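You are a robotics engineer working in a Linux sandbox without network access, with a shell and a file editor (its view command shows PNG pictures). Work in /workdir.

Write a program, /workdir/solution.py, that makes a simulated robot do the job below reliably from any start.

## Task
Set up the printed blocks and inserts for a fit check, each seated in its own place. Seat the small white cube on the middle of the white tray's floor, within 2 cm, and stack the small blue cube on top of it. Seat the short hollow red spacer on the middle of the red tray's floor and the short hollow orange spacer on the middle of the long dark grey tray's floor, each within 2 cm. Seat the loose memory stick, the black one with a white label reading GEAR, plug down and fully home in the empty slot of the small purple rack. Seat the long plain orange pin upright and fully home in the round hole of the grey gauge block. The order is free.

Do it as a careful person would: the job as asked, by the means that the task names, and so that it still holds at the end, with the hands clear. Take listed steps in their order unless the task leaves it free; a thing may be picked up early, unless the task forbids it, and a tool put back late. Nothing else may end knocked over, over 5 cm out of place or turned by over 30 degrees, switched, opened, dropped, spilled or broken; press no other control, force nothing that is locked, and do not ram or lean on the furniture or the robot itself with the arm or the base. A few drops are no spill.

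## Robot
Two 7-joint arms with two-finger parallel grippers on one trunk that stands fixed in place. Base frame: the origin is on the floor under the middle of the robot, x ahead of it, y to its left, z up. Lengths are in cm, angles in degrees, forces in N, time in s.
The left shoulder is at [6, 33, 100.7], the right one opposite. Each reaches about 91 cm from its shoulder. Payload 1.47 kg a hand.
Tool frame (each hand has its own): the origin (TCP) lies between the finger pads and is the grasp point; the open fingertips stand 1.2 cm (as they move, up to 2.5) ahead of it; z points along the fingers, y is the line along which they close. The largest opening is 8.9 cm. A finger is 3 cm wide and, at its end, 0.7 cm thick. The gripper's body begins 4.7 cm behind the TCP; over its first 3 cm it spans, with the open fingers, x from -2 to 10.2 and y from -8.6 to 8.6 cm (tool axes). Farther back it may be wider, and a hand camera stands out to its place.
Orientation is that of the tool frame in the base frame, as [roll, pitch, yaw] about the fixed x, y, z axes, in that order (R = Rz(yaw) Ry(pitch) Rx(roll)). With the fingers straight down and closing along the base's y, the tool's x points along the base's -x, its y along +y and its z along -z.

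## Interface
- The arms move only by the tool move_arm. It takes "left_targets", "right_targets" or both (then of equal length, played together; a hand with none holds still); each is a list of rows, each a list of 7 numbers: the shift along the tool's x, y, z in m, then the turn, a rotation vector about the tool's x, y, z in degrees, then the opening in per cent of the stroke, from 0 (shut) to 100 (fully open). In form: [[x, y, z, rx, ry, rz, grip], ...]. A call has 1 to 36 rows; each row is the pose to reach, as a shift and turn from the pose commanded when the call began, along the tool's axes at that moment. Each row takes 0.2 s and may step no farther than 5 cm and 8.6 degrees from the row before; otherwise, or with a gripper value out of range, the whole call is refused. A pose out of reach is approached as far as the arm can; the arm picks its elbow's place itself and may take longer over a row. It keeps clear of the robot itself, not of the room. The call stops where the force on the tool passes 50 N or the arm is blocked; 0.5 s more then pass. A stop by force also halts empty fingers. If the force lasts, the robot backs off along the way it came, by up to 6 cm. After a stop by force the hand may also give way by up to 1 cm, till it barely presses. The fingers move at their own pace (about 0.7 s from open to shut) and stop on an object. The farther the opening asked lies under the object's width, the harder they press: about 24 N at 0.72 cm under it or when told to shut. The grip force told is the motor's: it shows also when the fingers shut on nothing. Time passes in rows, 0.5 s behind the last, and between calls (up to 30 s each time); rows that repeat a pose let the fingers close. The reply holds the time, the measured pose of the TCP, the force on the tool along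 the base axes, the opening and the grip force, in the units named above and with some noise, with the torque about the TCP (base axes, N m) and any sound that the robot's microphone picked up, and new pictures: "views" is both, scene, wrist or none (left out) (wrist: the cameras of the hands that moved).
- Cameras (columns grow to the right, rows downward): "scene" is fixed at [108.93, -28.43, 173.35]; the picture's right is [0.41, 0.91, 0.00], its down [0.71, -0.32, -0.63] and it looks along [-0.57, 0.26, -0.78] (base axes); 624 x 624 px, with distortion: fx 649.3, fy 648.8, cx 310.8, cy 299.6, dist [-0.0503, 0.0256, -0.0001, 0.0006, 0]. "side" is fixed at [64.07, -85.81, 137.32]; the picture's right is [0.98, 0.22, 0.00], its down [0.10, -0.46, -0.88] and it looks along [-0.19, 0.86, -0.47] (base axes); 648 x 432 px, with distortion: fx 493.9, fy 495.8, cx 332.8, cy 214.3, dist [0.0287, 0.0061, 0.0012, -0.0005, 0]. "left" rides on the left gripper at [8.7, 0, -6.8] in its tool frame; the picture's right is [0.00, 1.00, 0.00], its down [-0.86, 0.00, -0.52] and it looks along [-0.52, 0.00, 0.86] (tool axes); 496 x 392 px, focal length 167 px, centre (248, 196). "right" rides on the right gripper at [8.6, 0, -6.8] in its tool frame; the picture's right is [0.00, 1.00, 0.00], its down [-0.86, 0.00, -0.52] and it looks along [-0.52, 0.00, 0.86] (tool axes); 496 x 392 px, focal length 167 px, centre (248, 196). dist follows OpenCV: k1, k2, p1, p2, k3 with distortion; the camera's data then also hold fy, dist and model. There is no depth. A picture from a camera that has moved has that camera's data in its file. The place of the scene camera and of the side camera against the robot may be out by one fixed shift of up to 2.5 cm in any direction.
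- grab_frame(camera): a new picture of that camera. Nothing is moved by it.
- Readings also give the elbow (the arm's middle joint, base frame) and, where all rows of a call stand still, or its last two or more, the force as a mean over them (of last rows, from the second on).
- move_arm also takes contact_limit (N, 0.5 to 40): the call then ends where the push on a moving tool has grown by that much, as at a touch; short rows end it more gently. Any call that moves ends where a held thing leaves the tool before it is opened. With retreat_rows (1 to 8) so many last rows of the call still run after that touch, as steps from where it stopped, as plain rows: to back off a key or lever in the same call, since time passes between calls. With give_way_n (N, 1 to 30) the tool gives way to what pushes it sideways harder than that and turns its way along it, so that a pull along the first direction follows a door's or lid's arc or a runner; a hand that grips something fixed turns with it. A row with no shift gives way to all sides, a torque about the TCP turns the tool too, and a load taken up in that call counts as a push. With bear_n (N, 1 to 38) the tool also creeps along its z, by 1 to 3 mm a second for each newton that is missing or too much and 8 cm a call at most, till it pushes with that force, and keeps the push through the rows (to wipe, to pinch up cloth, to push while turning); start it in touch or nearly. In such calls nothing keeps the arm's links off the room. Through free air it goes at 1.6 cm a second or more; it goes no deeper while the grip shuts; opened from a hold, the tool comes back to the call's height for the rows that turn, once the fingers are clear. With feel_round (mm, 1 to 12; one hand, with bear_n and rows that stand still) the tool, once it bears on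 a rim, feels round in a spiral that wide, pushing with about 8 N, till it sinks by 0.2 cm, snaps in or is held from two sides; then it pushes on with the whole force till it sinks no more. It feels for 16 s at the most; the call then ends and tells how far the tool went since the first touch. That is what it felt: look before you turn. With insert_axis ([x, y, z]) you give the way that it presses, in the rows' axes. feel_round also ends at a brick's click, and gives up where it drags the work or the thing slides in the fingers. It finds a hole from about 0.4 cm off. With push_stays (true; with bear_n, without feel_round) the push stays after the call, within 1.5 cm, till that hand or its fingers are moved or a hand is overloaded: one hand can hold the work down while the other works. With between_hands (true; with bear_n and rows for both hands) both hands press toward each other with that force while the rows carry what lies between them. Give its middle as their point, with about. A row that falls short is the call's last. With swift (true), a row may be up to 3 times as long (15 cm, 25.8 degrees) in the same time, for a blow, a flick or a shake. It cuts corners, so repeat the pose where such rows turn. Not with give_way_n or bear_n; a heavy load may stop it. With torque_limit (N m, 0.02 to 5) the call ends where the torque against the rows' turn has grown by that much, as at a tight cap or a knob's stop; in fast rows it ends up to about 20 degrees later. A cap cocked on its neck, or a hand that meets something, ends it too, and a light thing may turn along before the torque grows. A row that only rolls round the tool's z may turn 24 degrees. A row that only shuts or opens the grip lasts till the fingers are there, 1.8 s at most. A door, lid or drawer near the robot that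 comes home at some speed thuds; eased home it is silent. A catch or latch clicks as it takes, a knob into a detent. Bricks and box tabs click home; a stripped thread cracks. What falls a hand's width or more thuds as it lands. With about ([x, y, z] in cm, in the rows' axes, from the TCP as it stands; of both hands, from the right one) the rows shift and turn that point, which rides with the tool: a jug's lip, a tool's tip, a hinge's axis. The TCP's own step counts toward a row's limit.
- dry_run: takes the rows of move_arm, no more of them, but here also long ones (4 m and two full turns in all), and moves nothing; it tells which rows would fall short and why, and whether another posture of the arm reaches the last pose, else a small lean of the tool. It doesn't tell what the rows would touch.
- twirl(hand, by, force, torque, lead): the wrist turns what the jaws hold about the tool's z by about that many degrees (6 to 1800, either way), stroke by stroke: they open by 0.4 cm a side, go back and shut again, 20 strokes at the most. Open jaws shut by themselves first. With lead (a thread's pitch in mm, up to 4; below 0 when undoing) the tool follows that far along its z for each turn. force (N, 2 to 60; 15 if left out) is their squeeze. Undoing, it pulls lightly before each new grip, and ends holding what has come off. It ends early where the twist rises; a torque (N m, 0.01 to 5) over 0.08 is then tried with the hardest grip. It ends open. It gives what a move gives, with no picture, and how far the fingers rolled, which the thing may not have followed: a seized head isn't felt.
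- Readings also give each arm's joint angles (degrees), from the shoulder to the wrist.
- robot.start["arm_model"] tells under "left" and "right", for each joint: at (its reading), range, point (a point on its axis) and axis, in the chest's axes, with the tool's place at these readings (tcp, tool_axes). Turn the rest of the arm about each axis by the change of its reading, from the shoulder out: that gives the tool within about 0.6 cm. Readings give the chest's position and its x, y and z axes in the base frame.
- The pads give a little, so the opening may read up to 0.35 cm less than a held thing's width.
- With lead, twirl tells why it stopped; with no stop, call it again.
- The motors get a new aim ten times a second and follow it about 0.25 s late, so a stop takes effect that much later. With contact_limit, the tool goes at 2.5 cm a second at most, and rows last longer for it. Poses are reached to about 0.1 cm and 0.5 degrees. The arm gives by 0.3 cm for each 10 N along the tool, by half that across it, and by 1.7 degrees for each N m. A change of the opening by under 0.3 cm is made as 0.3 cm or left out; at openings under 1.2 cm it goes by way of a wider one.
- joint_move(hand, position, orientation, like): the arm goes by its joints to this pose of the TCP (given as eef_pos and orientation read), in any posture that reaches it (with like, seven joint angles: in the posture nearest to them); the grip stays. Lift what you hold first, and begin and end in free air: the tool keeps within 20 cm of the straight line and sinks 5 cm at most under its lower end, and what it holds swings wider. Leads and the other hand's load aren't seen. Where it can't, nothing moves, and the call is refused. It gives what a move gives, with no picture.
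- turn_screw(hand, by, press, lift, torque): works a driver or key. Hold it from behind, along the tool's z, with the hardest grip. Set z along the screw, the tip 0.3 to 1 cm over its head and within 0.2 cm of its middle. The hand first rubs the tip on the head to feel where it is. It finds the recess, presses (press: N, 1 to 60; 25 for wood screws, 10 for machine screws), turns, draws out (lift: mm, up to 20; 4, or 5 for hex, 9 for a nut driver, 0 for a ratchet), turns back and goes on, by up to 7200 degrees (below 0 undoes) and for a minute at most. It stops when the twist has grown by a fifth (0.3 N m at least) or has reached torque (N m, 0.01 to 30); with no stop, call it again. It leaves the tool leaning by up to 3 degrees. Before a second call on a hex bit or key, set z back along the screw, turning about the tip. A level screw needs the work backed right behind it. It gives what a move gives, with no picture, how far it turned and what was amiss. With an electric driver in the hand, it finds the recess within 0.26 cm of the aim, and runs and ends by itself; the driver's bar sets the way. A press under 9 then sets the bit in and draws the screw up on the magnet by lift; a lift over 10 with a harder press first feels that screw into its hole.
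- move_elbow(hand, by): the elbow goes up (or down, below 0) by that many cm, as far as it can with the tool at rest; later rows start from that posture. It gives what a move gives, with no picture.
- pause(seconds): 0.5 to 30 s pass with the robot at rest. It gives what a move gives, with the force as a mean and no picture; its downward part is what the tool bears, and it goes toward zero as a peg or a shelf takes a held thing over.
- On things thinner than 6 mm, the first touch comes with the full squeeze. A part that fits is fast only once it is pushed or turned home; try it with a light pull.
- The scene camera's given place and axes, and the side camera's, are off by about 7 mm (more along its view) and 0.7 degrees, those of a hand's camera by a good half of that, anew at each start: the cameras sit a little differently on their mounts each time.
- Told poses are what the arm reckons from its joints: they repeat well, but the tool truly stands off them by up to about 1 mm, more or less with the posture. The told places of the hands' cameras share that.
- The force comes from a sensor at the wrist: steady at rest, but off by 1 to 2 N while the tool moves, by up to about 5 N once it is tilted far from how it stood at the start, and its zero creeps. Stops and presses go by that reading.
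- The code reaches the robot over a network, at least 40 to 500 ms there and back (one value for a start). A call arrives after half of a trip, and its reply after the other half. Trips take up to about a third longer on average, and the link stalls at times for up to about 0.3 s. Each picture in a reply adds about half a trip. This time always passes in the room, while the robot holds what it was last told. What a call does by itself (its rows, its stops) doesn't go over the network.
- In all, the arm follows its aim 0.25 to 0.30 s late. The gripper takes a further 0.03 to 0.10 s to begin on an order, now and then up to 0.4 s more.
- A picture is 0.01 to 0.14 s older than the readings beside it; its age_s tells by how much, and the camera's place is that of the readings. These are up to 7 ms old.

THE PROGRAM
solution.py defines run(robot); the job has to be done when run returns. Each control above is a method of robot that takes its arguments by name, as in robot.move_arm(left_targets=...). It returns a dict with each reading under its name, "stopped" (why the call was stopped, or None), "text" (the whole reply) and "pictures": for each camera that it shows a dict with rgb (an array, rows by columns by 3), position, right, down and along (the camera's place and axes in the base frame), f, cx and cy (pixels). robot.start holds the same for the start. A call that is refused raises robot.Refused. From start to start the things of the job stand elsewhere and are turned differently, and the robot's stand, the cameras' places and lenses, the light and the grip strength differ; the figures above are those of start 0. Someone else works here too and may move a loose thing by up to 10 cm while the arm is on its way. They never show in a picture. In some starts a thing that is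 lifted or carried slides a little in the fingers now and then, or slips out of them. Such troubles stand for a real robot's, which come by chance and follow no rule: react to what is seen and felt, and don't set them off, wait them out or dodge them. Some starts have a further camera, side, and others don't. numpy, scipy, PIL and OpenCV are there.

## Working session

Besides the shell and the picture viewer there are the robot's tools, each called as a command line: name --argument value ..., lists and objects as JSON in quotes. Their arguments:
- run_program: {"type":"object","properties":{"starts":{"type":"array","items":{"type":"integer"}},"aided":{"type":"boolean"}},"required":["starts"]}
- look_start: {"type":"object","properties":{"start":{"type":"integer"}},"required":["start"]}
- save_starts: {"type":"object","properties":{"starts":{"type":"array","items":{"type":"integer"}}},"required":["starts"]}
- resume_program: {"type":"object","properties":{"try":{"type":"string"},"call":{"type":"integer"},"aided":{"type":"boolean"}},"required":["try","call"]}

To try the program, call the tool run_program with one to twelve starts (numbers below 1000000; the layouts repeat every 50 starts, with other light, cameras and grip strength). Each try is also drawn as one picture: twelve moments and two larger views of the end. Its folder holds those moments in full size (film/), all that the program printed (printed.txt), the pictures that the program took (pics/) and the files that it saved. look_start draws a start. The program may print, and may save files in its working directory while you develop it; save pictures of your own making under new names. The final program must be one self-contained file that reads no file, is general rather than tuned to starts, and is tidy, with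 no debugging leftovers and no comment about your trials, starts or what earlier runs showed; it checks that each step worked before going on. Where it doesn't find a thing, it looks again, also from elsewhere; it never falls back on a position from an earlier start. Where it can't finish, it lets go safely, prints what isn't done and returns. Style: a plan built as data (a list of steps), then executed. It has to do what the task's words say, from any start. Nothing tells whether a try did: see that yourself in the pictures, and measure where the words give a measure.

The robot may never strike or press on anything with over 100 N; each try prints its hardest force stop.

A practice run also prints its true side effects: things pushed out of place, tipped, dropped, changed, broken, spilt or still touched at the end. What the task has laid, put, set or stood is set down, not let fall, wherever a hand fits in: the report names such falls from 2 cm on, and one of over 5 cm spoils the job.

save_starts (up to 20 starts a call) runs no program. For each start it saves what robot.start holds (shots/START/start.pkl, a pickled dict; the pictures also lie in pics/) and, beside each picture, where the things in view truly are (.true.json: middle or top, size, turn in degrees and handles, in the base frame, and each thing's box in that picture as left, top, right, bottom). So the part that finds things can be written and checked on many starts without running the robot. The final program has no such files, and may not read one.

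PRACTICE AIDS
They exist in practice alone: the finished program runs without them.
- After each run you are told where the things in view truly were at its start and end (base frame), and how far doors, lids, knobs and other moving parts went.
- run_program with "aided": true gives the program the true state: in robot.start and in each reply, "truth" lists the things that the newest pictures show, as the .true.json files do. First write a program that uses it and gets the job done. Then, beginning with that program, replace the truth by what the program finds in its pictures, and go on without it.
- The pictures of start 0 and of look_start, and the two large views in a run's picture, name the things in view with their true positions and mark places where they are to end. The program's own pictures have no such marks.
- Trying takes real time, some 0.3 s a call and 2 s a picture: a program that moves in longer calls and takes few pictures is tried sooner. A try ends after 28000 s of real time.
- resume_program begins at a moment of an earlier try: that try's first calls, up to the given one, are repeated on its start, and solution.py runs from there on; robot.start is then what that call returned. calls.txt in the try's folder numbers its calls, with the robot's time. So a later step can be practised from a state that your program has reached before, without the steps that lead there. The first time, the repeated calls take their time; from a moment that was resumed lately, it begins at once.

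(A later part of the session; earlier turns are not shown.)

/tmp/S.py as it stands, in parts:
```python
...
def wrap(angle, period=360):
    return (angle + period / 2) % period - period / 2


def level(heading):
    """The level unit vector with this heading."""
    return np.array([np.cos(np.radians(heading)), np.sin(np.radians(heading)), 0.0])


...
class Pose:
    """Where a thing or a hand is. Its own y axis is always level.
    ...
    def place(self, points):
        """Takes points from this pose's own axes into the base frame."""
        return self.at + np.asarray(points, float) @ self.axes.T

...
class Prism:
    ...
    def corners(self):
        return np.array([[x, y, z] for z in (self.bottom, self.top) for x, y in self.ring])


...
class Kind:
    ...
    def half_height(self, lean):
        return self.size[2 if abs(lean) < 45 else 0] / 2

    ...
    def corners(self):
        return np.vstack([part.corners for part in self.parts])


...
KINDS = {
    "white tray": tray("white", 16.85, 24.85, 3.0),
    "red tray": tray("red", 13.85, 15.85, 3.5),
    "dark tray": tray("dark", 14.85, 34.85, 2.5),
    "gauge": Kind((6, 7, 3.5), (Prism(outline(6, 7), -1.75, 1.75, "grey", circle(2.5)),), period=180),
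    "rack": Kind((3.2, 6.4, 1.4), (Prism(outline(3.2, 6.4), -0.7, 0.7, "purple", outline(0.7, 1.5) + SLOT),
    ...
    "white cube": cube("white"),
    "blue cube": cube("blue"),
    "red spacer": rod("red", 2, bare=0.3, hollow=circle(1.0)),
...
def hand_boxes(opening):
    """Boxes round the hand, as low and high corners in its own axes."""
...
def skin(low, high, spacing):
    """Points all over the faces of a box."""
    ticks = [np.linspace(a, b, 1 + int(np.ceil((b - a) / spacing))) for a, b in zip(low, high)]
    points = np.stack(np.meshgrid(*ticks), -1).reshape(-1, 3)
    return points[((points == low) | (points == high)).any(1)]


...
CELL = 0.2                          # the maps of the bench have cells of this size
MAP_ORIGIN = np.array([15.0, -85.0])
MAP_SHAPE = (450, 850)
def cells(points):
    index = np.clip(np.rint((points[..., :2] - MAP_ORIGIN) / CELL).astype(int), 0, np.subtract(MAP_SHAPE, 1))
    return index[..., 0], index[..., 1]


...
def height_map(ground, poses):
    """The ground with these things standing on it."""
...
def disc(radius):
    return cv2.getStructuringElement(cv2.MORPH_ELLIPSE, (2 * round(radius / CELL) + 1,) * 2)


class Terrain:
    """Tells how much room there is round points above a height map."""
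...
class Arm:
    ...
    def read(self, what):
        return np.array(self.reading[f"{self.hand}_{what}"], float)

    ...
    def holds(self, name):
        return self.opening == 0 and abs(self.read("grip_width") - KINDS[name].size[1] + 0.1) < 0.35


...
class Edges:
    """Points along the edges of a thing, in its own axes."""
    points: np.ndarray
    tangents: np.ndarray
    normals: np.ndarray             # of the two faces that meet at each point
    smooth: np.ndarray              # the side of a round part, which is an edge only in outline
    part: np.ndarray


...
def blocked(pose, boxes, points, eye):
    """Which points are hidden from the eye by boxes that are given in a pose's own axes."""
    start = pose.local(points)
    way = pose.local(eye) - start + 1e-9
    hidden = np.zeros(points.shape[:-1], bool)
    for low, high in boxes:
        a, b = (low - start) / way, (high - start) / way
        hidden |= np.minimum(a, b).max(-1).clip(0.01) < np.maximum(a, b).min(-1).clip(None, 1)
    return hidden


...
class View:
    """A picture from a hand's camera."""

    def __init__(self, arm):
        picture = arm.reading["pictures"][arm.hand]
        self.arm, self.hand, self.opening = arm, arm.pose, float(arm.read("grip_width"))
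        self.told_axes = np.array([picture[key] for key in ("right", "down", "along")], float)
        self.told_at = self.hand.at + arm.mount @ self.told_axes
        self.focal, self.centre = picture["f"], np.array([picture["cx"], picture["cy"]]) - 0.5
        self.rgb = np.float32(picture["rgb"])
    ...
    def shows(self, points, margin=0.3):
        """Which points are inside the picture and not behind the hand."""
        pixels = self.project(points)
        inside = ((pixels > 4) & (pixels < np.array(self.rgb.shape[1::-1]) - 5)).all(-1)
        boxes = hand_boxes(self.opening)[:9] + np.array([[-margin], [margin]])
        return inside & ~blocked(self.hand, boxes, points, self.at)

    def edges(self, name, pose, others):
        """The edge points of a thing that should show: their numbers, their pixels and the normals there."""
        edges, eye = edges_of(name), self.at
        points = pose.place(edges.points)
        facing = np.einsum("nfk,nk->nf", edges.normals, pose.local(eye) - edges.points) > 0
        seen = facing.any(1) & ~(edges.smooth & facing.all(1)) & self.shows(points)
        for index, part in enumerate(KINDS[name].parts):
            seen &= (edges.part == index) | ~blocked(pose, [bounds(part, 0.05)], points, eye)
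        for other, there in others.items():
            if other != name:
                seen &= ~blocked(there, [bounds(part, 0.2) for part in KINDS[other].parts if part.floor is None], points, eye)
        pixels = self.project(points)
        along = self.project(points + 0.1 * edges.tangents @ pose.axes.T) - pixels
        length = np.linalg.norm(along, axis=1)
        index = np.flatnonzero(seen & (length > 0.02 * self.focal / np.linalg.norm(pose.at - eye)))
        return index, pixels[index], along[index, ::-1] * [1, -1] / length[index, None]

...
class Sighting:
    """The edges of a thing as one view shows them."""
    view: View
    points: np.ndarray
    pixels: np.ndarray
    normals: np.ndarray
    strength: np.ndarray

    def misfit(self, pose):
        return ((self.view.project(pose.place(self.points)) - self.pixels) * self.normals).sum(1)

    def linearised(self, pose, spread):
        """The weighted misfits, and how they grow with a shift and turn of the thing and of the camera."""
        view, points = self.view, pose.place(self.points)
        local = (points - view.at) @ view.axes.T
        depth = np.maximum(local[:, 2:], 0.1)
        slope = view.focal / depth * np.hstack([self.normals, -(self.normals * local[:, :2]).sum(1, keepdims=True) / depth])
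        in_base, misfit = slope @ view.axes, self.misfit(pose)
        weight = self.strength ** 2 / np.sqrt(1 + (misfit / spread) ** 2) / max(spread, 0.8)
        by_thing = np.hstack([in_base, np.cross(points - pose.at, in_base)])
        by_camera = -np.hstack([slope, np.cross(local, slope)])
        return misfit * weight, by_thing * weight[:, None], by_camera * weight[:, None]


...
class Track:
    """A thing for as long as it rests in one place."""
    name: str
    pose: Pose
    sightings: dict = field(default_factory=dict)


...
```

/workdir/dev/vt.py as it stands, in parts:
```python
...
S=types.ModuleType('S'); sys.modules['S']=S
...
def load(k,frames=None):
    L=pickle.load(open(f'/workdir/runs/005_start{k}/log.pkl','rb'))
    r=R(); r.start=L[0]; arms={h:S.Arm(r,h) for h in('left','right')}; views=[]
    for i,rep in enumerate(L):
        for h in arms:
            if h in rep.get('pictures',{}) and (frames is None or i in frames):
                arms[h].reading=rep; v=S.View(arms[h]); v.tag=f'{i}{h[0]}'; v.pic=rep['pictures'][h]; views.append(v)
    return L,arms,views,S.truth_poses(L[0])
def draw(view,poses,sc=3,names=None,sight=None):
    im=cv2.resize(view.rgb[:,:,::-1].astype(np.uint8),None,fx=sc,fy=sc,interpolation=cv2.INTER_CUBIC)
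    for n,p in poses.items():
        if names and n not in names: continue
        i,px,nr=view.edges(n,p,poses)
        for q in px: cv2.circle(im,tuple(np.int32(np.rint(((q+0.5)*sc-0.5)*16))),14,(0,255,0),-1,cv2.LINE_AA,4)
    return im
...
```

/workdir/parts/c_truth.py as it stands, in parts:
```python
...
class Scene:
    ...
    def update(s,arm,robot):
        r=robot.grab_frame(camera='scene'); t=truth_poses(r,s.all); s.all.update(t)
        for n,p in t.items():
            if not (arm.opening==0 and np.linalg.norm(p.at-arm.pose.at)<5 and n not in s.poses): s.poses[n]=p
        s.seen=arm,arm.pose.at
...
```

```bash
cd /workdir; cat > parts/c_vision.py <<'E'
# --------------------------------------------------------------------------------------- pictures

# Colours against the bench's, as ranges of lightness, chroma (both logarithmic) and hue.
COLOURS = {
    "bench": ((-0.45, 0.12), (0, 0.03), None),
    "white": ((0.12, 1), (0, 0.2), None),
    "steel": ((-0.4, 1), (0, 0.2), None),
    "grey": ((-0.45, 0), (0.1, 0.2), None),
    "dark": ((-1.2, -0.45), (0, 0.2), None),
    "black": ((-4, -0.5), (0, 0.2), None),
    "red": ((-1.2, 0.3), (0.45, 3), (-8, 10)),
    "orange": ((-0.7, 0.5), (0.4, 3), (19, 38)),
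    "blue": ((-0.8, 0.6), (0.45, 3), (-172, -150)),
    "purple": ((-1.4, -0.1), (0.3, 0.7), (-58, -22)),
}
DIRECTIONS = 8                      # edges are sorted into so many directions


@dataclass(frozen=True)
class Edges:
    """Points along the edges of a thing, in its own axes."""
    points: np.ndarray
    tangents: np.ndarray
    normals: np.ndarray             # of the two faces that meet at each point
    smooth: np.ndarray              # the side of a round part, which is an edge only in outline
    part: np.ndarray

    def showing(self, eye):
        """Which points face an eye that is given in the thing's own axes."""
        facing = np.einsum("nfk,...k->...nf", self.normals, eye) > np.einsum("nfk,nk->nf", self.normals, self.points)
        return facing.any(-1) & ~(self.smooth & facing.all(-1))


@cache
def edges_of(name, spacing=None):
    kind, found, up = KINDS[name], [], np.array([0.0, 0.0, 1.0])
    spacing = spacing or max(0.3, max(kind.size) / 30)
    for index, part in enumerate(kind.parts):
        for ring in [part.ring] + [part.hollow] * (part.hollow is not None):
            tops = np.column_stack([ring, np.full(len(ring), part.top)])
            sides = np.cross(np.roll(tops, -1, 0) - tops, up)
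            sides /= np.linalg.norm(sides, axis=1, keepdims=True)
            drop = (part.bottom - part.top) * up
            for k, (a, b) in enumerate(zip(tops, np.roll(tops, -1, 0))):
                lines = [(a, b, (up, sides[k] if ring is part.ring else up), False)]
                if ring is part.ring and part.floor is None:
                    lines += [(a + drop, b + drop, (-up, sides[k]), False), (a, a + drop, (sides[k - 1], sides[k]), len(ring) > 4)]
                for first, last, normals, smooth in lines:
                    length = np.linalg.norm(last - first)
                    count = max(round(length / spacing), k % max(1, round(spacing / length)) == 0)
                    found += [(first + (last - first) * (t + 0.5) / count, (last - first) / length, normals, smooth, index)
                              for t in range(count)]
    return Edges(*map(np.array, zip(*found)))


@cache
def patches_of(name, lying):
    """Points on the upper side of each part of a resting thing, with the part's colour."""
    patches = []
    for part in KINDS[name].parts:
        (x0, y0, z0), (x1, y1, z1) = part.corners.min(0), part.corners.max(0)
        if lying:
            aside = 0.75 * y1 if len(part.ring) == 4 else 0
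            points = [[x1, y, z0 + t * (z1 - z0)] for y in {-aside, aside} for t in (0.15, 0.5, 0.85)]
        else:
            middle, ring = part.ring.mean(0), part.ring[::len(part.ring) // 4]
            points = [[*(middle + 0.65 * (corner - middle)), part.top if part.floor is None else part.floor] for corner in ring]
        patches.append((np.array(points), part.colour))
    return patches


def blocked(pose, boxes, points, eye):
    """Which points are hidden from the eye by boxes that are given in a pose's own axes."""
    start = pose.local(points)
    way = pose.local(eye) - start + 1e-9
    hidden = np.zeros(points.shape[:-1], bool)
    for low, high in boxes:
        a, b = (low - start) / way, (high - start) / way
        hidden |= np.minimum(a, b).max(-1).clip(0.01) < np.maximum(a, b).min(-1).clip(None, 1)
    return hidden


def bounds(part, margin):
    return part.corners.min(0) - [margin, margin, 0], part.corners.max(0) + [margin, margin, 0]


def within(values, limits, softness):
    return np.clip(1 - np.maximum(limits[0] - values, values - limits[1]) / softness, 0, 1)


class View:
    """A picture from a hand's camera."""

    def __init__(self, arm):
        picture = arm.reading["pictures"][arm.hand]
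        self.arm, self.hand, self.opening = arm, arm.pose, float(arm.read("grip_width"))
        self.told_axes = np.array([picture[key] for key in ("right", "down", "along")], float)
        self.told_at = self.hand.at + arm.mount @ self.told_axes
        self.focal, self.centre = picture["f"], np.array([picture["cx"], picture["cy"]]) - 0.5
        self.slack = np.zeros(3)    # how far the hand truly stood off its reading
        self.rgb = cv2.GaussianBlur(np.float32(picture["rgb"]), (0, 0), 0.6)
        self.bench_colour, self.maps = np.full(3, 170.0), {}
        self.open_to_sight = np.zeros(self.rgb.shape[:2], np.uint8)
        self.open_to_sight[4:-4, 4:-4] = 1
        margin = 0.1 if arm.mount_error.any() else 0.7
        for low, high in hand_boxes(self.opening)[:9]:
            self.paint(self.open_to_sight, self.hand.place(skin(low - margin, high + margin, 3)), 0)

    @property
    def at(self):
        return self.told_at + self.arm.mount_error[:3] @ self.told_axes + self.slack

    @property
    def axes(self):
        return cv2.Rodrigues(self.arm.mount_error[3:])[0].T @ self.told_axes

    def project(self, points):
        local = (points - self.at) @ self.axes.T
        return np.where(local[..., 2:] > 0.1, self.centre + self.focal * local[..., :2] / np.maximum(local[..., 2:], 0.1), -1e4)

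    def paint(self, picture, points, value):
        """Sets the pixels that a convex body covers."""
        pixels = self.project(points)
        if len(pixels := pixels[pixels[:, 0] > -1e4]):
            cv2.fillConvexPoly(picture, cv2.convexHull(np.int32(np.rint(pixels))), value)

    def index(self, pixels):
        columns, rows = np.moveaxis(np.rint(pixels).astype(int), -1, 0)
        return rows.clip(0, self.rgb.shape[0] - 1), columns.clip(0, self.rgb.shape[1] - 1)

    def shows(self, points):
        """Which points are inside the picture and not behind the hand."""
        return self.open_to_sight[self.index(self.project(points))] > 0

    def balance(self, bench_points):
        """Takes the colour at these points as the bench's."""
        bench_points = bench_points[self.shows(bench_points)]
        if len(bench_points) > 20:
            self.bench_colour, self.maps = np.median(self.rgb[self.index(self.project(bench_points))], axis=0), {}

    def colour_map(self, colour):
        """How well each pixel matches a colour, from 0 to 1."""
        if colour not in self.maps:
            red, green, blue = np.moveaxis(np.log((self.rgb + 10) / np.float32(self.bench_colour + 10)), -1, 0)
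            a, b = red - (green + blue) / 2, 0.866 * (green - blue)
            lightness, chroma, hue = COLOURS[colour]
            match = within(np.maximum(np.maximum(red, green), blue), lightness, 0.25) * within(np.hypot(a, b), chroma, 0.08)
            self.maps[colour] = match * within(np.degrees(np.arctan2(b, a)), hue, 8) if hue else match
        return self.maps[colour]

    def edge_map(self, tolerance):
        """For each direction and pixel, how clear an edge there is within so many pixels, from 0 to 1."""
        if tolerance not in self.maps:
            across, down = (cv2.Sobel(self.rgb, -1, *order, scale=1 / 8 / self.bench_colour.mean()) for order in ((1, 0), (0, 1)))
            slopes = np.array([np.linalg.norm(across * np.cos(angle) + down * np.sin(angle), axis=2)
                               for angle in np.float32(np.arange(DIRECTIONS) * np.pi / DIRECTIONS)])
            aligned = slopes * (slopes > 0.85 * slopes.max(0))
            kernel = cv2.getStructuringElement(cv2.MORPH_ELLIPSE, (2 * tolerance + 1,) * 2)
            self.maps[tolerance] = np.array([cv2.dilate(slope ** 2 / (slope ** 2 + 0.04 ** 2), kernel) for slope in aligned])
        return self.maps[tolerance]

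    def colour_evidence(self, name, lying, ats, axes):
        """For many poses of a thing at once: the summed colour matches, and how many points showed."""
        total = count = 0
        for points, colour in patches_of(name, lying):
            where = self.index(self.project(ats[:, None] + points @ axes.transpose(0, 2, 1)))
            total = total + (self.colour_map(colour)[where] * self.open_to_sight[where]).sum(1)
            count = count + self.open_to_sight[where].sum(1)
        return np.array([total, count])

    def edge_evidence(self, edges, ats, axes, tolerance):
        """For many poses of a thing at once: the summed edge matches, and how many points showed."""
        points = ats[:, None] + edges.points @ axes.transpose(0, 2, 1)
        pixels = self.project(points)
        along = self.project(points + 0.1 * edges.tangents @ axes.transpose(0, 2, 1)) - pixels
        direction = np.rint(np.arctan2(along[..., 0], -along[..., 1]) * DIRECTIONS / np.pi).astype(int) % DIRECTIONS
        where = self.index(pixels)
        seen = edges.showing(np.einsum("nk,nkj->nj", self.at - ats, axes)) * self.open_to_sight[where]
        return np.array([(self.edge_map(tolerance)[(direction, *where)] * seen).sum(1), seen.sum(1)])

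    def unhidden(self, name, points, others):
        seen = self.shows(points)
        for other, there in others.items():
            if other != name:
                seen &= ~blocked(there, [bounds(part, 0.15) for part in KINDS[other].parts if part.floor is None], points, self.at)
        return seen

    def sight(self, name, pose, others, reach):
        """Looks for the true edges of a thing, up to so many pixels to both sides of where the pose has them."""
        edges = edges_of(name)
        points, facing = pose.place(edges.points), edges.showing(pose.local(self.at))
        seen = facing & self.unhidden(name, points, others)
        for index, part in enumerate(KINDS[name].parts):
            seen &= (edges.part == index) | ~blocked(pose, [bounds(part, 0.05)], points, self.at)
        pixels = self.project(points)
        along = self.project(points + 0.1 * edges.tangents @ pose.axes.T) - pixels
        length = np.linalg.norm(along, axis=1)
        seen &= length > 0.02 * self.focal / np.linalg.norm(pose.at - self.at)
        if seen.sum() < max(10, 0.25 * facing.sum()):
            return None
        pixels, along = pixels[seen], along[seen] / length[seen, None]
        normals, offsets = along[:, ::-1] * [1, -1], np.arange(-reach - 1, reach + 1.1, 0.5)
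        lines = pixels[:, None] + offsets[:, None] * normals[:, None]
        profile = sum(cv2.remap(self.rgb, np.float32(lines + side * along[:, None]), None, cv2.INTER_LINEAR) for side in (-0.8, 0, 0.8))
        slope = np.linalg.norm(profile[:, 2:] - profile[:, :-2], axis=2) / (3 * self.bench_colour.mean())
        before, middle, after, offsets = slope[:, :-2], slope[:, 1:-1], slope[:, 2:], offsets[2:-2]
        strength = middle ** 2 / (middle ** 2 + 0.04 ** 2) * (middle >= before) * (middle > after)
        best = np.arange(len(pixels)), (np.sqrt(middle) * strength * np.exp(-0.5 * (offsets / reach) ** 2)).argmax(1)
        fine = 0.25 * (after - before)[best] / np.maximum((2 * middle - before - after)[best], 1e-6)
        found = pixels + (offsets[best[1]] + fine.clip(-0.5, 0.5))[:, None] * normals
        return Sighting(self, edges.points[seen], found, normals, strength[best])


@dataclass(frozen=True)
class Sighting:
    """The edges of a thing as one view shows them."""
    view: View
    points: np.ndarray
    pixels: np.ndarray
    normals: np.ndarray
    strength: np.ndarray

    def misfit(self, pose):
        return ((self.view.project(pose.place(self.points)) - self.pixels) * self.normals).sum(1)

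    def agreement(self, pose):
        return self.strength * np.exp(-0.5 * self.misfit(pose) ** 2)

    def linearised(self, pose, spread):
        """The weighted misfits, and how they grow with a shift and turn of the thing and of the camera."""
        view, points = self.view, pose.place(self.points)
        local = (points - view.at) @ view.axes.T
        depth = np.maximum(local[:, 2:], 0.1)
        slope = view.focal / depth * np.hstack([self.normals, -(self.normals * local[:, :2]).sum(1, keepdims=True) / depth])
        in_base, misfit = slope @ view.axes, self.misfit(pose)
        weight = self.strength / np.sqrt(1 + (misfit / spread) ** 2)
        by_thing = np.hstack([in_base, np.cross(points - pose.at, in_base)])
        by_camera = -np.hstack([slope, np.cross(local, slope)])
        return misfit * weight, by_thing * weight[:, None], by_camera * weight[:, None]


# ---------------------------------------------------------------------------------- finding things

def fitted(name, pose, views, others, doubt):
    """Draws a pose onto the edges in the views; returns it with the sightings.

    The doubt is how far it may be off ahead, sideways, upward, in heading and in lean.
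    """
    ahead, side, up, none = level(pose.heading), level(pose.heading + 90), np.array([0, 0, 1.0]), np.zeros(3)
    degree, turns = np.radians(1), KINDS[name].period or pose.lean
    ways = np.array([[*ahead, *none], [*side, *none], [*up, *none], [*none, *(up * degree * bool(turns))], [*none, *(-side * degree)]]).T * doubt
    start, change, sightings = pose, np.zeros(5), []
    for reach in (4, 3, 2, 1.5, 1.5):
        sightings = [sighting for view in views if (sighting := view.sight(name, pose, others, reach))]
        for _ in range(2):
            normal, pull = np.eye(5), change.copy()
            for sighting in sightings:
                misfit, by_thing, _ = sighting.linearised(pose, reach / 3)
                normal += (by_thing @ ways).T @ (by_thing @ ways)
                pull += (by_thing @ ways).T @ misfit
            change = change - np.linalg.solve(normal, pull)
            pose = Pose(start.at + (ways @ change)[:3], start.heading + change[3] * doubt[3], start.lean + change[4] * doubt[4])
    return pose, sightings


def likeness(name, pose, sightings, others):
    """How well the edges and colours that show bear out a pose, from 0 to 1."""
    matches = []
    for view in (sighting.view for sighting in sightings):
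        for points, colour in patches_of(name, abs(pose.lean) > 45):
            points = pose.place(points)
            matches.extend(view.colour_map(colour)[view.index(view.project(points[view.unhidden(name, points, others)]))])
    if not sightings:
        return 0
    return np.concatenate([sighting.agreement(pose) for sighting in sightings]).mean() * (np.sum(matches) + 1) / (len(matches) + 1)


def candidates(name, views, spots, tolerance=0, count=5):
    """The poses in which a thing could be resting on one of these spots, best first."""
    kind, found = KINDS[name], []
    tolerance += 1 if max(kind.size) < 10 else 3
    for lean in kind.leans:
        period = (360 if kind.period else 180) if lean else kind.period
        headings = np.arange(0, period or 1, np.clip(70 / max(kind.size), 3, 15))
        turns = np.array([Pose(None, heading, lean).axes for heading in headings])
        ats = spots + [0, 0, kind.half_height(lean)]
        near = np.zeros(len(ats), bool)
        for view in views:
            where = view.index(view.project(ats + [0, 0, kind.half_height(lean)]))
            near |= cv2.dilate(view.colour_map(kind.parts[0].colour), np.ones((13, 13)))[where] * view.open_to_sight[where] > 0.7
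        which, turn = (grid.ravel() for grid in np.meshgrid(np.flatnonzero(near), np.arange(len(headings))))
        colour = np.zeros(len(which))
        for batch in np.array_split(np.arange(len(which)), 1 + len(which) // 50000):
            total, seen = sum(view.colour_evidence(name, bool(lean), ats[which[batch]], turns[turn[batch]]) for view in views)
            colour[batch] = total / (seen + 1)
        keep = np.argsort(-colour)[:min(30000, np.sum(colour > 0.35))]
        for spacing, most in ((max(kind.size) / 1.5, 2000), (max(kind.size) / 8, 300)):
            total, seen = sum(view.edge_evidence(edges_of(name, spacing), ats[which[keep]], turns[turn[keep]], tolerance) for view in views)
            score = colour[keep] * total / (seen + 4)
            keep, score = keep[np.argsort(-score)[:most]], -np.sort(-score)[:most]
        found += [(value, Pose(ats[which[k]], headings[turn[k]], lean)) for value, k in zip(score, keep)]
    distinct = []
    for _, pose in sorted(found, key=lambda entry: -entry[0]):
        if len(distinct) < count and not any(alike(kind, pose, other, max(kind.size) / 5 + 0.4, 25) for other in distinct):
            distinct.append(pose)
    return distinct


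def alike(kind, pose, other, distance, angle):
    period = (360 if kind.period else 180) if abs(pose.lean) > 45 else kind.period
    return (np.linalg.norm(pose.at - other.at) < distance and abs(pose.lean - other.lean) < angle
            and (period == 0 or abs(wrap(pose.heading - other.heading, period)) < angle))


@dataclass(eq=False)
class Track:
    """A thing for as long as it rests in one place."""
    name: str
    pose: Pose
    sightings: list


def adjust(tracks, arms, spread):
    """One step toward the poses, camera mounts and bench height that fit all sightings; returns the bench's rise."""
    views = list({sighting.view: None for track in tracks for sighting in track.sightings})
    doubts = {"bench": [3.0]}
    doubts.update({arm: [0.4] * 3 + [0.008] * 3 for arm in arms})
    doubts.update({view: [0.04] * 3 for view in views})
    doubts.update({track: [3.0, 3.0, 0.5] for track in tracks})
    ends = np.cumsum([len(doubt) for doubt in doubts.values()])
    columns = {key: np.arange(end - len(doubt), end) for (key, doubt), end in zip(doubts.items(), ends)}
    stiffness = np.concatenate(list(doubts.values())) ** -2.0
    normal, pull = np.diag(stiffness), np.zeros(len(stiffness))
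    for key, value in [(arm, arm.mount_error) for arm in arms] + [(view, view.slack) for view in views]:
        pull[columns[key]] = value * stiffness[columns[key]]
    for track in tracks:
        for sighting in track.sightings:
            misfit, by_thing, by_camera = sighting.linearised(track.pose, spread)
            used = np.concatenate([columns[key] for key in (track, "bench", sighting.view.arm, sighting.view)])
            slopes = np.hstack([by_thing[:, [0, 1, 5, 2]], by_camera, -by_thing[:, :3]])
            normal[np.ix_(used, used)] += slopes.T @ slopes
            pull[used] += slopes.T @ misfit
    change = -np.linalg.solve(normal, pull)
    for arm in arms:
        arm.mount_error = arm.mount_error + change[columns[arm]]
    for view in views:
        view.slack = view.slack + change[columns[view]]
    for track in tracks:
        x, y, turn = change[columns[track]]
        track.pose = Pose(track.pose.at + [x, y, change[0]], track.pose.heading + np.degrees(turn), track.pose.lean)
    return change[0]


E
cat > parts/c_scene.py <<'E'
def grid(step, low=(22, -66), high=(92, 66)):
    """Points all over the part of the bench that the arms may reach, at height 0."""
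    x, y = np.meshgrid(np.arange(low[0], high[0], step), np.arange(low[1], high[1], step))
    return np.column_stack([x.ravel(), y.ravel(), np.zeros(x.size)])


RESTING = np.array([1.0, 1.0, 0, 15, 0])    # the doubts of a resting thing's pose
CONVINCING = 0.4                            # the likeness from which a thing counts as seen


class Scene:
    """What is known of the bench and the things on it."""

    def __init__(self, arms, views):
        self.arms, self.tracks, self.past = arms, {}, []
        self.clutter = np.zeros(MAP_SHAPE, np.float32)
        self.bare = grid(1.5, (35, -45), (70, 45))
        self.bench = min(np.arange(70.0, 105), key=lambda height: self.disagreement(views, height))

    def disagreement(self, views, height):
        """How differently the views show a level plane."""
        points = self.bare + [0, 0, height]
        points = points[np.all([view.shows(points) for view in views], axis=0)]
        shades = np.array([np.log(view.rgb[view.index(view.project(points))] + 30) for view in views])
        return (shades - np.median(shades, axis=1, keepdims=True)).std(0).mean() if len(points) > 100 else np.inf

    @property
    def poses(self):
        return {name: track.pose for name, track in self.tracks.items()}

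    def heights(self, without=()):
        return height_map(self.clutter + np.float32(self.bench), {name: pose for name, pose in self.poses.items() if name not in without})

    def terrain(self, without=()):
        return Terrain(self.heights(without))

    def balance(self, views):
        points = self.bare[self.heights()[cells(self.bare)] < self.bench + 0.1] + [0, 0, self.bench]
        for view in views:
            view.balance(points)

    def settle(self, spreads=(0.6, 0.6)):
        for spread in spreads:
            self.bench += adjust([*self.tracks.values(), *self.past], self.arms, spread)

    def best(self, name, poses, views, others):
        """Of these guesses, the one that the views bear out best, as its likeness and a new track."""
        fits = [fitted(name, pose, views, others, RESTING) for pose in poses]
        return max(((likeness(name, pose, sightings, others), Track(name, pose, sightings)) for pose, sightings in fits),
                   key=lambda entry: entry[0], default=(0, None))

    def spots(self, name):
        """Where a thing could rest: on the bench, and if it is loose also on a flat thing."""
        points = grid(0.4 if max(KINDS[name].size) < 10 else 1.0) + [0, 0, self.bench]
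        if KINDS[name].bare is None:
            return points
        bases = {other: pose for other, pose in self.poses.items() if other != name and KINDS[other].period and not pose.lean}
        heights = height_map(np.full(MAP_SHAPE, self.bench, np.float32), bases)
        points[:, 2] = cv2.erode(heights, disc(0.4))[cells(points)]
        return points

    def search(self, name, views, others):
        return self.best(name, candidates(name, views, self.spots(name)), views, others)

    def calibrate(self, views):
        """Finds how the cameras sit, from things that each view shows plainly by itself."""
        self.balance(views)
        for name in ("blue cube", "rack", "gauge", "pin", "red tray"):
            tracks = [track for score, track in (self.search(name, [view], {}) for view in views) if score > CONVINCING]
            groups = [[other for other in tracks if alike(KINDS[name], track.pose, other.pose, 3.5, 20)] for track in tracks]
            if len(group := max(groups, key=len, default=[])) > 1:
                self.tracks[name] = Track(name, group[0].pose, [track.sightings[0] for track in group])
        self.settle((20, 5, 2, 1, 0.6))
        self.tracks = {}

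    def map_clutter(self, views):
        """Finds the bare bench, and how high at most anything unknown stands on it."""
        masks = []
        for view in views:
            mask = np.uint8(view.colour_map("bench") > 0.5)
            known = np.zeros_like(mask)
            for name, pose in self.poses.items():
                view.paint(known, pose.place(KINDS[name].corners), 1)
            masks.append((cv2.morphologyEx(mask, cv2.MORPH_OPEN, np.ones((3, 3))) | cv2.dilate(known, np.ones((5, 5)))) & view.open_to_sight)
        step = 4
        points = np.dstack([*(np.indices(MAP_SHAPE)[:, ::step, ::step] * CELL + MAP_ORIGIN[:, None, None]), np.zeros(np.indices(MAP_SHAPE)[0, ::step, ::step].shape)])

        def seen_through(height):
            return np.any([mask[view.index(view.project(points + [0, 0, self.bench + height]))] for view, mask in zip(views, masks)], axis=0)

        empty = seen_through(0)
        _, labels, stats, _ = cv2.connectedComponentsWithStats(np.uint8(empty), connectivity=4)
        bare = labels == 1 + stats[1:, cv2.CC_STAT_AREA].argmax()
        solid = ~empty & (np.cumsum(cv2.morphologyEx(np.uint8(bare), cv2.MORPH_CLOSE, np.ones((1, 101))), axis=0) > 1)
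        heights = np.zeros(bare.shape, np.float32)
        for height in (1, 2, 4, 6, 8, 11, 14, 18, 24, 30):
            heights[solid] = height
            solid &= ~seen_through(height)
        self.clutter = cv2.resize(heights, None, fx=step, fy=step, interpolation=cv2.INTER_NEAREST)[:MAP_SHAPE[0], :MAP_SHAPE[1]]
        self.bare = points[cv2.erode(np.uint8(bare), np.ones((3, 3))) > 0]


E
cat > dev/t6.py <<'E'
from vt import *
ks=[int(a) for a in sys.argv[1:]] or range(1,12); maps=[]
for k in ks:
    L,arms,views,T=load(k,(0,1,2)); t0=time.time()
    sc=S.Scene(list(arms.values()),views[:2]); b0=sc.bench
    sc.calibrate(views); t1=time.time(); out=[]
    for n in S.KINDS:
        t2=time.time()
        c=S.candidates(n,views,sc.spots(n),count=8); fits=sorted([sc.best(n,[p],views,sc.poses) for p in c],key=lambda e:-e[0])
        ok=[S.alike(S.KINDS[n],t.pose,T[n],0.7,10) for s,t in fits]
        tr=max([s for (s,t),o in zip(fits,ok) if o],default=0); fa=max([s for (s,t),o in zip(fits,ok) if not o],default=0)
        out.append('%s %.2f/%.2f%s'%(n[:1]+n.split()[-1][:2],tr,fa,'!!' if fa>tr-0.1 else ''))
        if fits: sc.tracks[n]=fits[0][1]
    sc.settle(); t2=time.time(); sc.map_clutter(views)
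    print(k,b0,'%.2f'%sc.bench,'%.0f+%.0fs'%(t1-t0,t2-t1),' '.join(out))
    h=cv2.applyColorMap(np.uint8(np.clip((sc.heights()-sc.bench)*12,0,255)),cv2.COLORMAP_JET)
    h[S.cells(sc.bare)]=255; maps.append(cv2.resize(h[::-1,::-1],None,fx=0.6,fy=0.6,interpolation=cv2.INTER_AREA))
maps+=[maps[0]*0]*(-len(maps)%3)
cv2.imwrite('g.png',np.vstack([np.hstack(maps[i:i+3]) for i in range(0,len(maps),3)]))
E
cd dev; python3 t6.py
```

```text
1 92.0 89.98 3+17s wtr 0.63/0.29 rtr 0.00/0.65!! dtr 0.00/0.65!! gga 0.70/0.42 rra 0.65/0.41 ppi 0.79/0.53 sst 0.59/0.65!! wcu 0.78/0.52 bcu 0.78/0.50 rsp 0.67/0.65!! osp 0.77/0.73!!
2 91.0 89.91 2+15s wtr 0.79/0.32 rtr 0.78/0.47 dtr 0.70/0.50 gga 0.73/0.47 rra 0.72/0.39 ppi 0.90/0.64 sst 0.69/0.71!! wcu 0.83/0.61 bcu 0.91/0.50 rsp 0.82/0.82!! osp 0.92/0.62
3 90.0 90.14 3+15s wtr 0.50/0.39 rtr 0.55/0.46!! dtr 0.75/0.28 gga 0.69/0.43 rra 0.70/0.49 ppi 0.76/0.56 sst 0.00/0.60!! wcu 0.79/0.50 bcu 0.82/0.34 rsp 0.87/0.80!! osp 0.91/0.66
4 91.0 90.15 2+14s wtr 0.85/0.30 rtr 0.81/0.47 dtr 0.82/0.25 gga 0.75/0.49 rra 0.72/0.43 ppi 0.86/0.63 sst 0.00/0.74!! wcu 0.83/0.61 bcu 0.89/0.73 rsp 0.93/0.78 osp 0.92/0.67
5 91.0 90.08 2+14s wtr 0.86/0.28 rtr 0.79/0.42 dtr 0.78/0.34 gga 0.80/0.51 rra 0.71/0.33 ppi 0.91/0.71 sst 0.76/0.58 wcu 0.84/0.63 bcu 0.92/0.63 rsp 0.92/0.66 osp 0.88/0.74
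6 92.0 90.19 2+14s wtr 0.00/0.57!! rtr 0.00/0.71!! dtr 0.00/0.46!! gga 0.00/0.62!! rra 0.00/0.62!! ppi 0.00/0.61!! sst 0.00/0.51!! wcu 0.00/0.60!! bcu 0.00/0.52!! rsp 0.00/0.65!! osp 0.00/0.67!!
7 91.0 90.00 3+15s wtr 0.83/0.36 rtr 0.80/0.39 dtr 0.63/0.41 gga 0.69/0.47 rra 0.70/0.45 ppi 0.84/0.71 sst 0.00/0.55!! wcu 0.75/0.54 bcu 0.84/0.40 rsp 0.85/0.76!! osp 0.87/0.65
8 90.0 90.00 2+14s wtr 0.67/0.41 rtr 0.55/0.53!! dtr 0.84/0.29 gga 0.72/0.42 rra 0.72/0.35 ppi 0.83/0.60 sst 0.67/0.61!! wcu 0.88/0.55 bcu 0.72/0.34 rsp 0.80/0.74!! osp 0.89/0.65
9 91.0 89.77 2+15s wtr 0.69/0.30 rtr 0.63/0.41 dtr 0.75/0.00 gga 0.71/0.44 rra 0.71/0.37 ppi 0.82/0.58 sst 0.00/0.60!! wcu 0.76/0.54 bcu 0.86/0.68 rsp 0.76/0.75!! osp 0.80/0.83!!
10 91.0 90.01 3+16s wtr 0.00/0.71!! rtr 0.71/0.42 dtr 0.74/0.41 gga 0.68/0.47 rra 0.75/0.41 ppi 0.92/0.59 sst 0.69/0.64!! wcu 0.86/0.68 bcu 0.89/0.00 rsp 0.84/0.85!! osp 0.84/0.65
11 92.0 89.95 2+16s wtr 0.74/0.35 rtr 0.00/0.59!! dtr 0.67/0.42 gga 0.67/0.41 rra 0.73/0.48 ppi 0.83/0.68 sst 0.65/0.73!! wcu 0.83/0.66 bcu 0.85/0.55 rsp 0.79/0.72!! osp 0.91/0.68
```

View /workdir/dev/g.png

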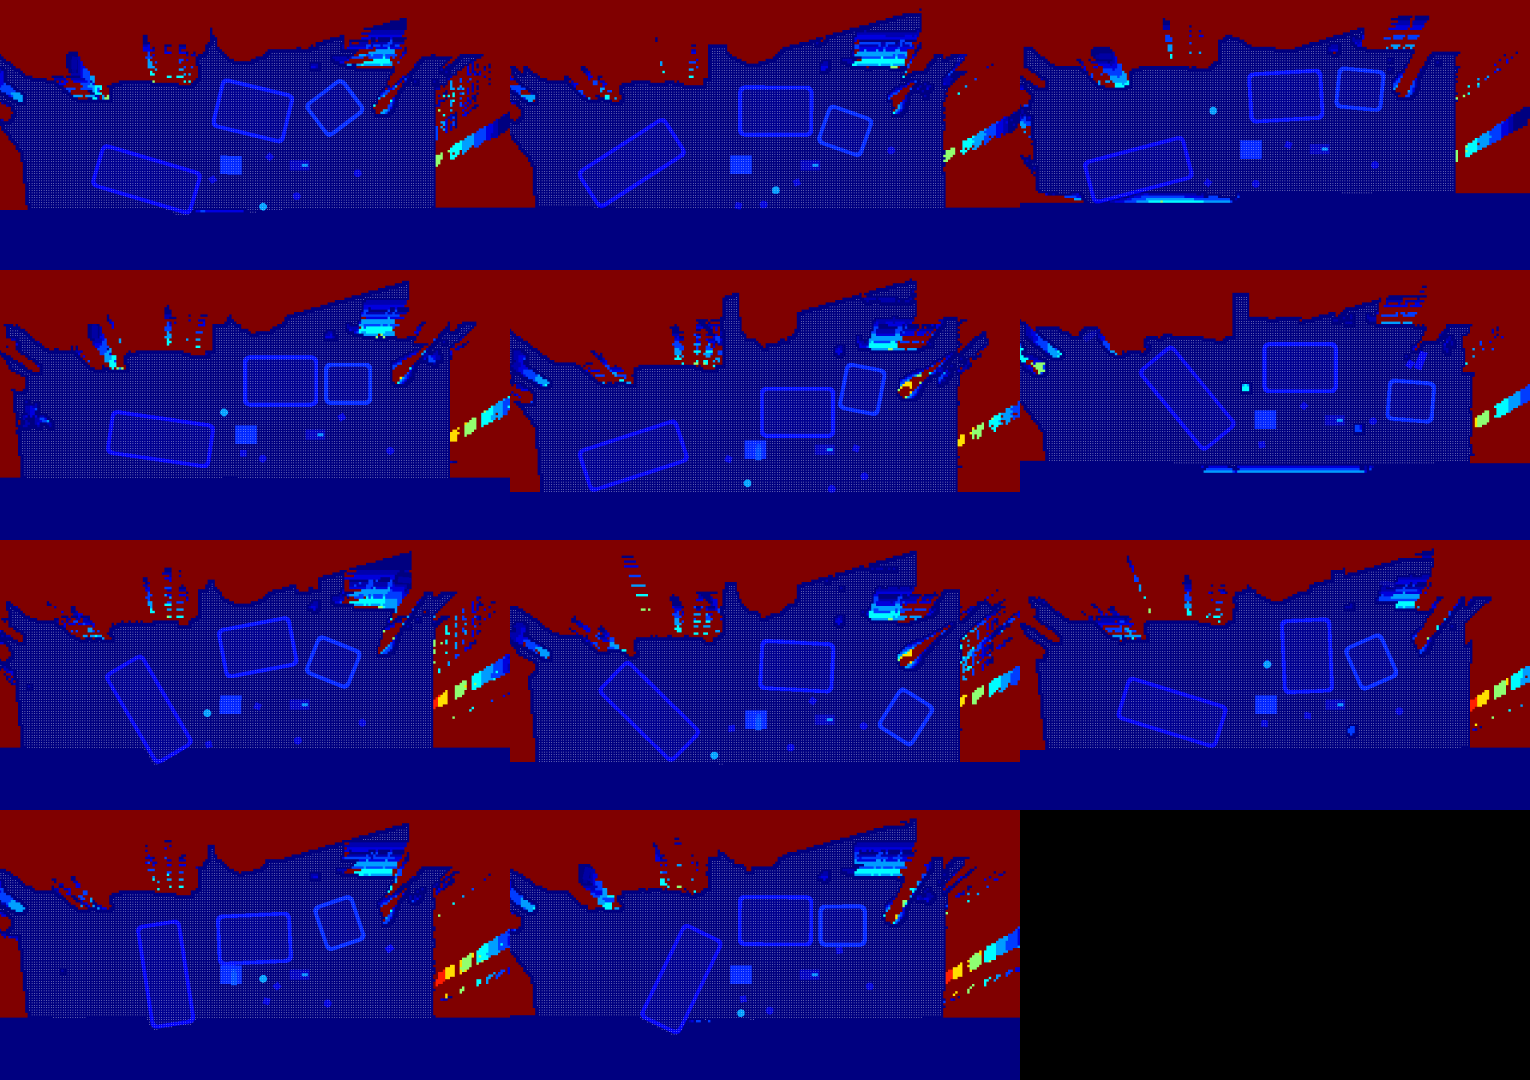

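```bash
cd /workdir/dev; cat > t7.py <<'E'
from vt import *
L,arms,views,T=load(6,(0,1,2))
sc=S.Scene(list(arms.values()),views[:2]); sc.balance(views); print([v.bench_colour for v in views])
for n in ("blue cube", "rack", "gauge", "pin", "red tray"):
    print(n,T[n].at,[(v.tag,round(s,2),(t.pose.at-T[n].at).round(1).tolist()) for v in views for s,t in [sc.search(n,[v],{})] if t])
sc.calibrate(views); print(sc.bench,[a.mount_error for a in arms.values()])
cv2.imwrite('g.png',np.vstack([np.hstack([draw(v,T,1.5) for v in views[i:i+2]]) for i in (0,4)]))
E
python3 t7.py
```

```text
[array([235.31, 221.25, 199.  ], dtype=float32), array([201.14, 179.24, 153.15], dtype=float32), array([199.  , 183.51, 163.69], dtype=float32), array([219.09, 195.55, 166.77], dtype=float32), array([220.1 , 209.39, 186.63], dtype=float32), array([208.49, 184.32, 157.08], dtype=float32)]
blue cube [59.7 -9.7 91. ] [('0r', np.float64(0.28), [-3.5, -0.8, 2.0]), ('1r', np.float64(0.78), [-0.9, -1.1, 2.0]), ('2l', np.float64(0.83), [-0.2, 1.5, 2.0]), ('2r', np.float64(0.81), [-1.5, -0.9, 2.0])]
rack [ 55.  -20.   90.7] [('0l', np.float64(0.63), [-1.9, 1.5, 2.0]), ('0r', np.float64(0.36), [-2.5, -0.1, 2.0]), ('1r', np.float64(0.56), [-0.7, -0.3, 2.0]), ('2l', np.float64(0.76), [0.1, 1.8, 2.0]), ('2r', np.float64(0.6), [-1.2, -0.1, 2.0])]
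gauge [55.    3.   91.75] [('0l', np.float64(0.6), [-1.9, 0.3, 2.0]), ('0r', np.float64(0.47), [8.3, -69.2, 2.0]), ('1l', np.float64(0.43), [-4.6, 21.5, 2.0]), ('1r', np.float64(0.3), [14.7, -46.3, 2.0]), ('2l', np.float64(0.54), [-0.1, 0.9, 2.0]), ('2r', np.float64(0.51), [-1.6, -1.7, 2.0])]
pin [65.2  9.3 93. ] [('0l', np.float64(0.79), [9.8, -55.2, 0.2]), ('0r', np.float64(0.35), [-11.9, -71.5, 0.2]), ('1l', np.float64(0.63), [0.0, -0.5, 0.2]), ('1r', np.float64(0.67), [5.7, -54.1, 0.2]), ('2l', np.float64(0.77), [1.3, -0.3, 0.2]), ('2r', np.float64(0.78), [-0.4, -0.3, 0.2])]
red tray [ 61.9  -46.6   91.75] [('0l', np.float64(0.63), [-2.2, 3.1, 2.0]), ('0r', np.float64(0.27), [-4.0, -3.2, 2.0]), ('2r', np.float64(0.64), [-2.0, 1.7, 2.0])]
90.73699451363846 [array([-0.29,  1.07, -0.01,  0.01,  0.  ,  0.01]), array([ 0.62, -0.46, -0.33, -0.01, -0.02, -0.  ])]Traceback (most recent call last):
  File "/workdir/dev/t7.py", line 7, in <module>
    cv2.imwrite('g.png',np.vstack([np.hstack([draw(v,T,1.5) for v in views[i:i+2]]) for i in (0,4)]))
                                              ~~~~^^^^^^^^^
  File "/workdir/dev/vt.py", line 22, in draw
    i,px,nr=view.edges(n,p,poses)
            ^^^^^^^^^^
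AttributeError: 'View' object has no attribute 'edges'
```

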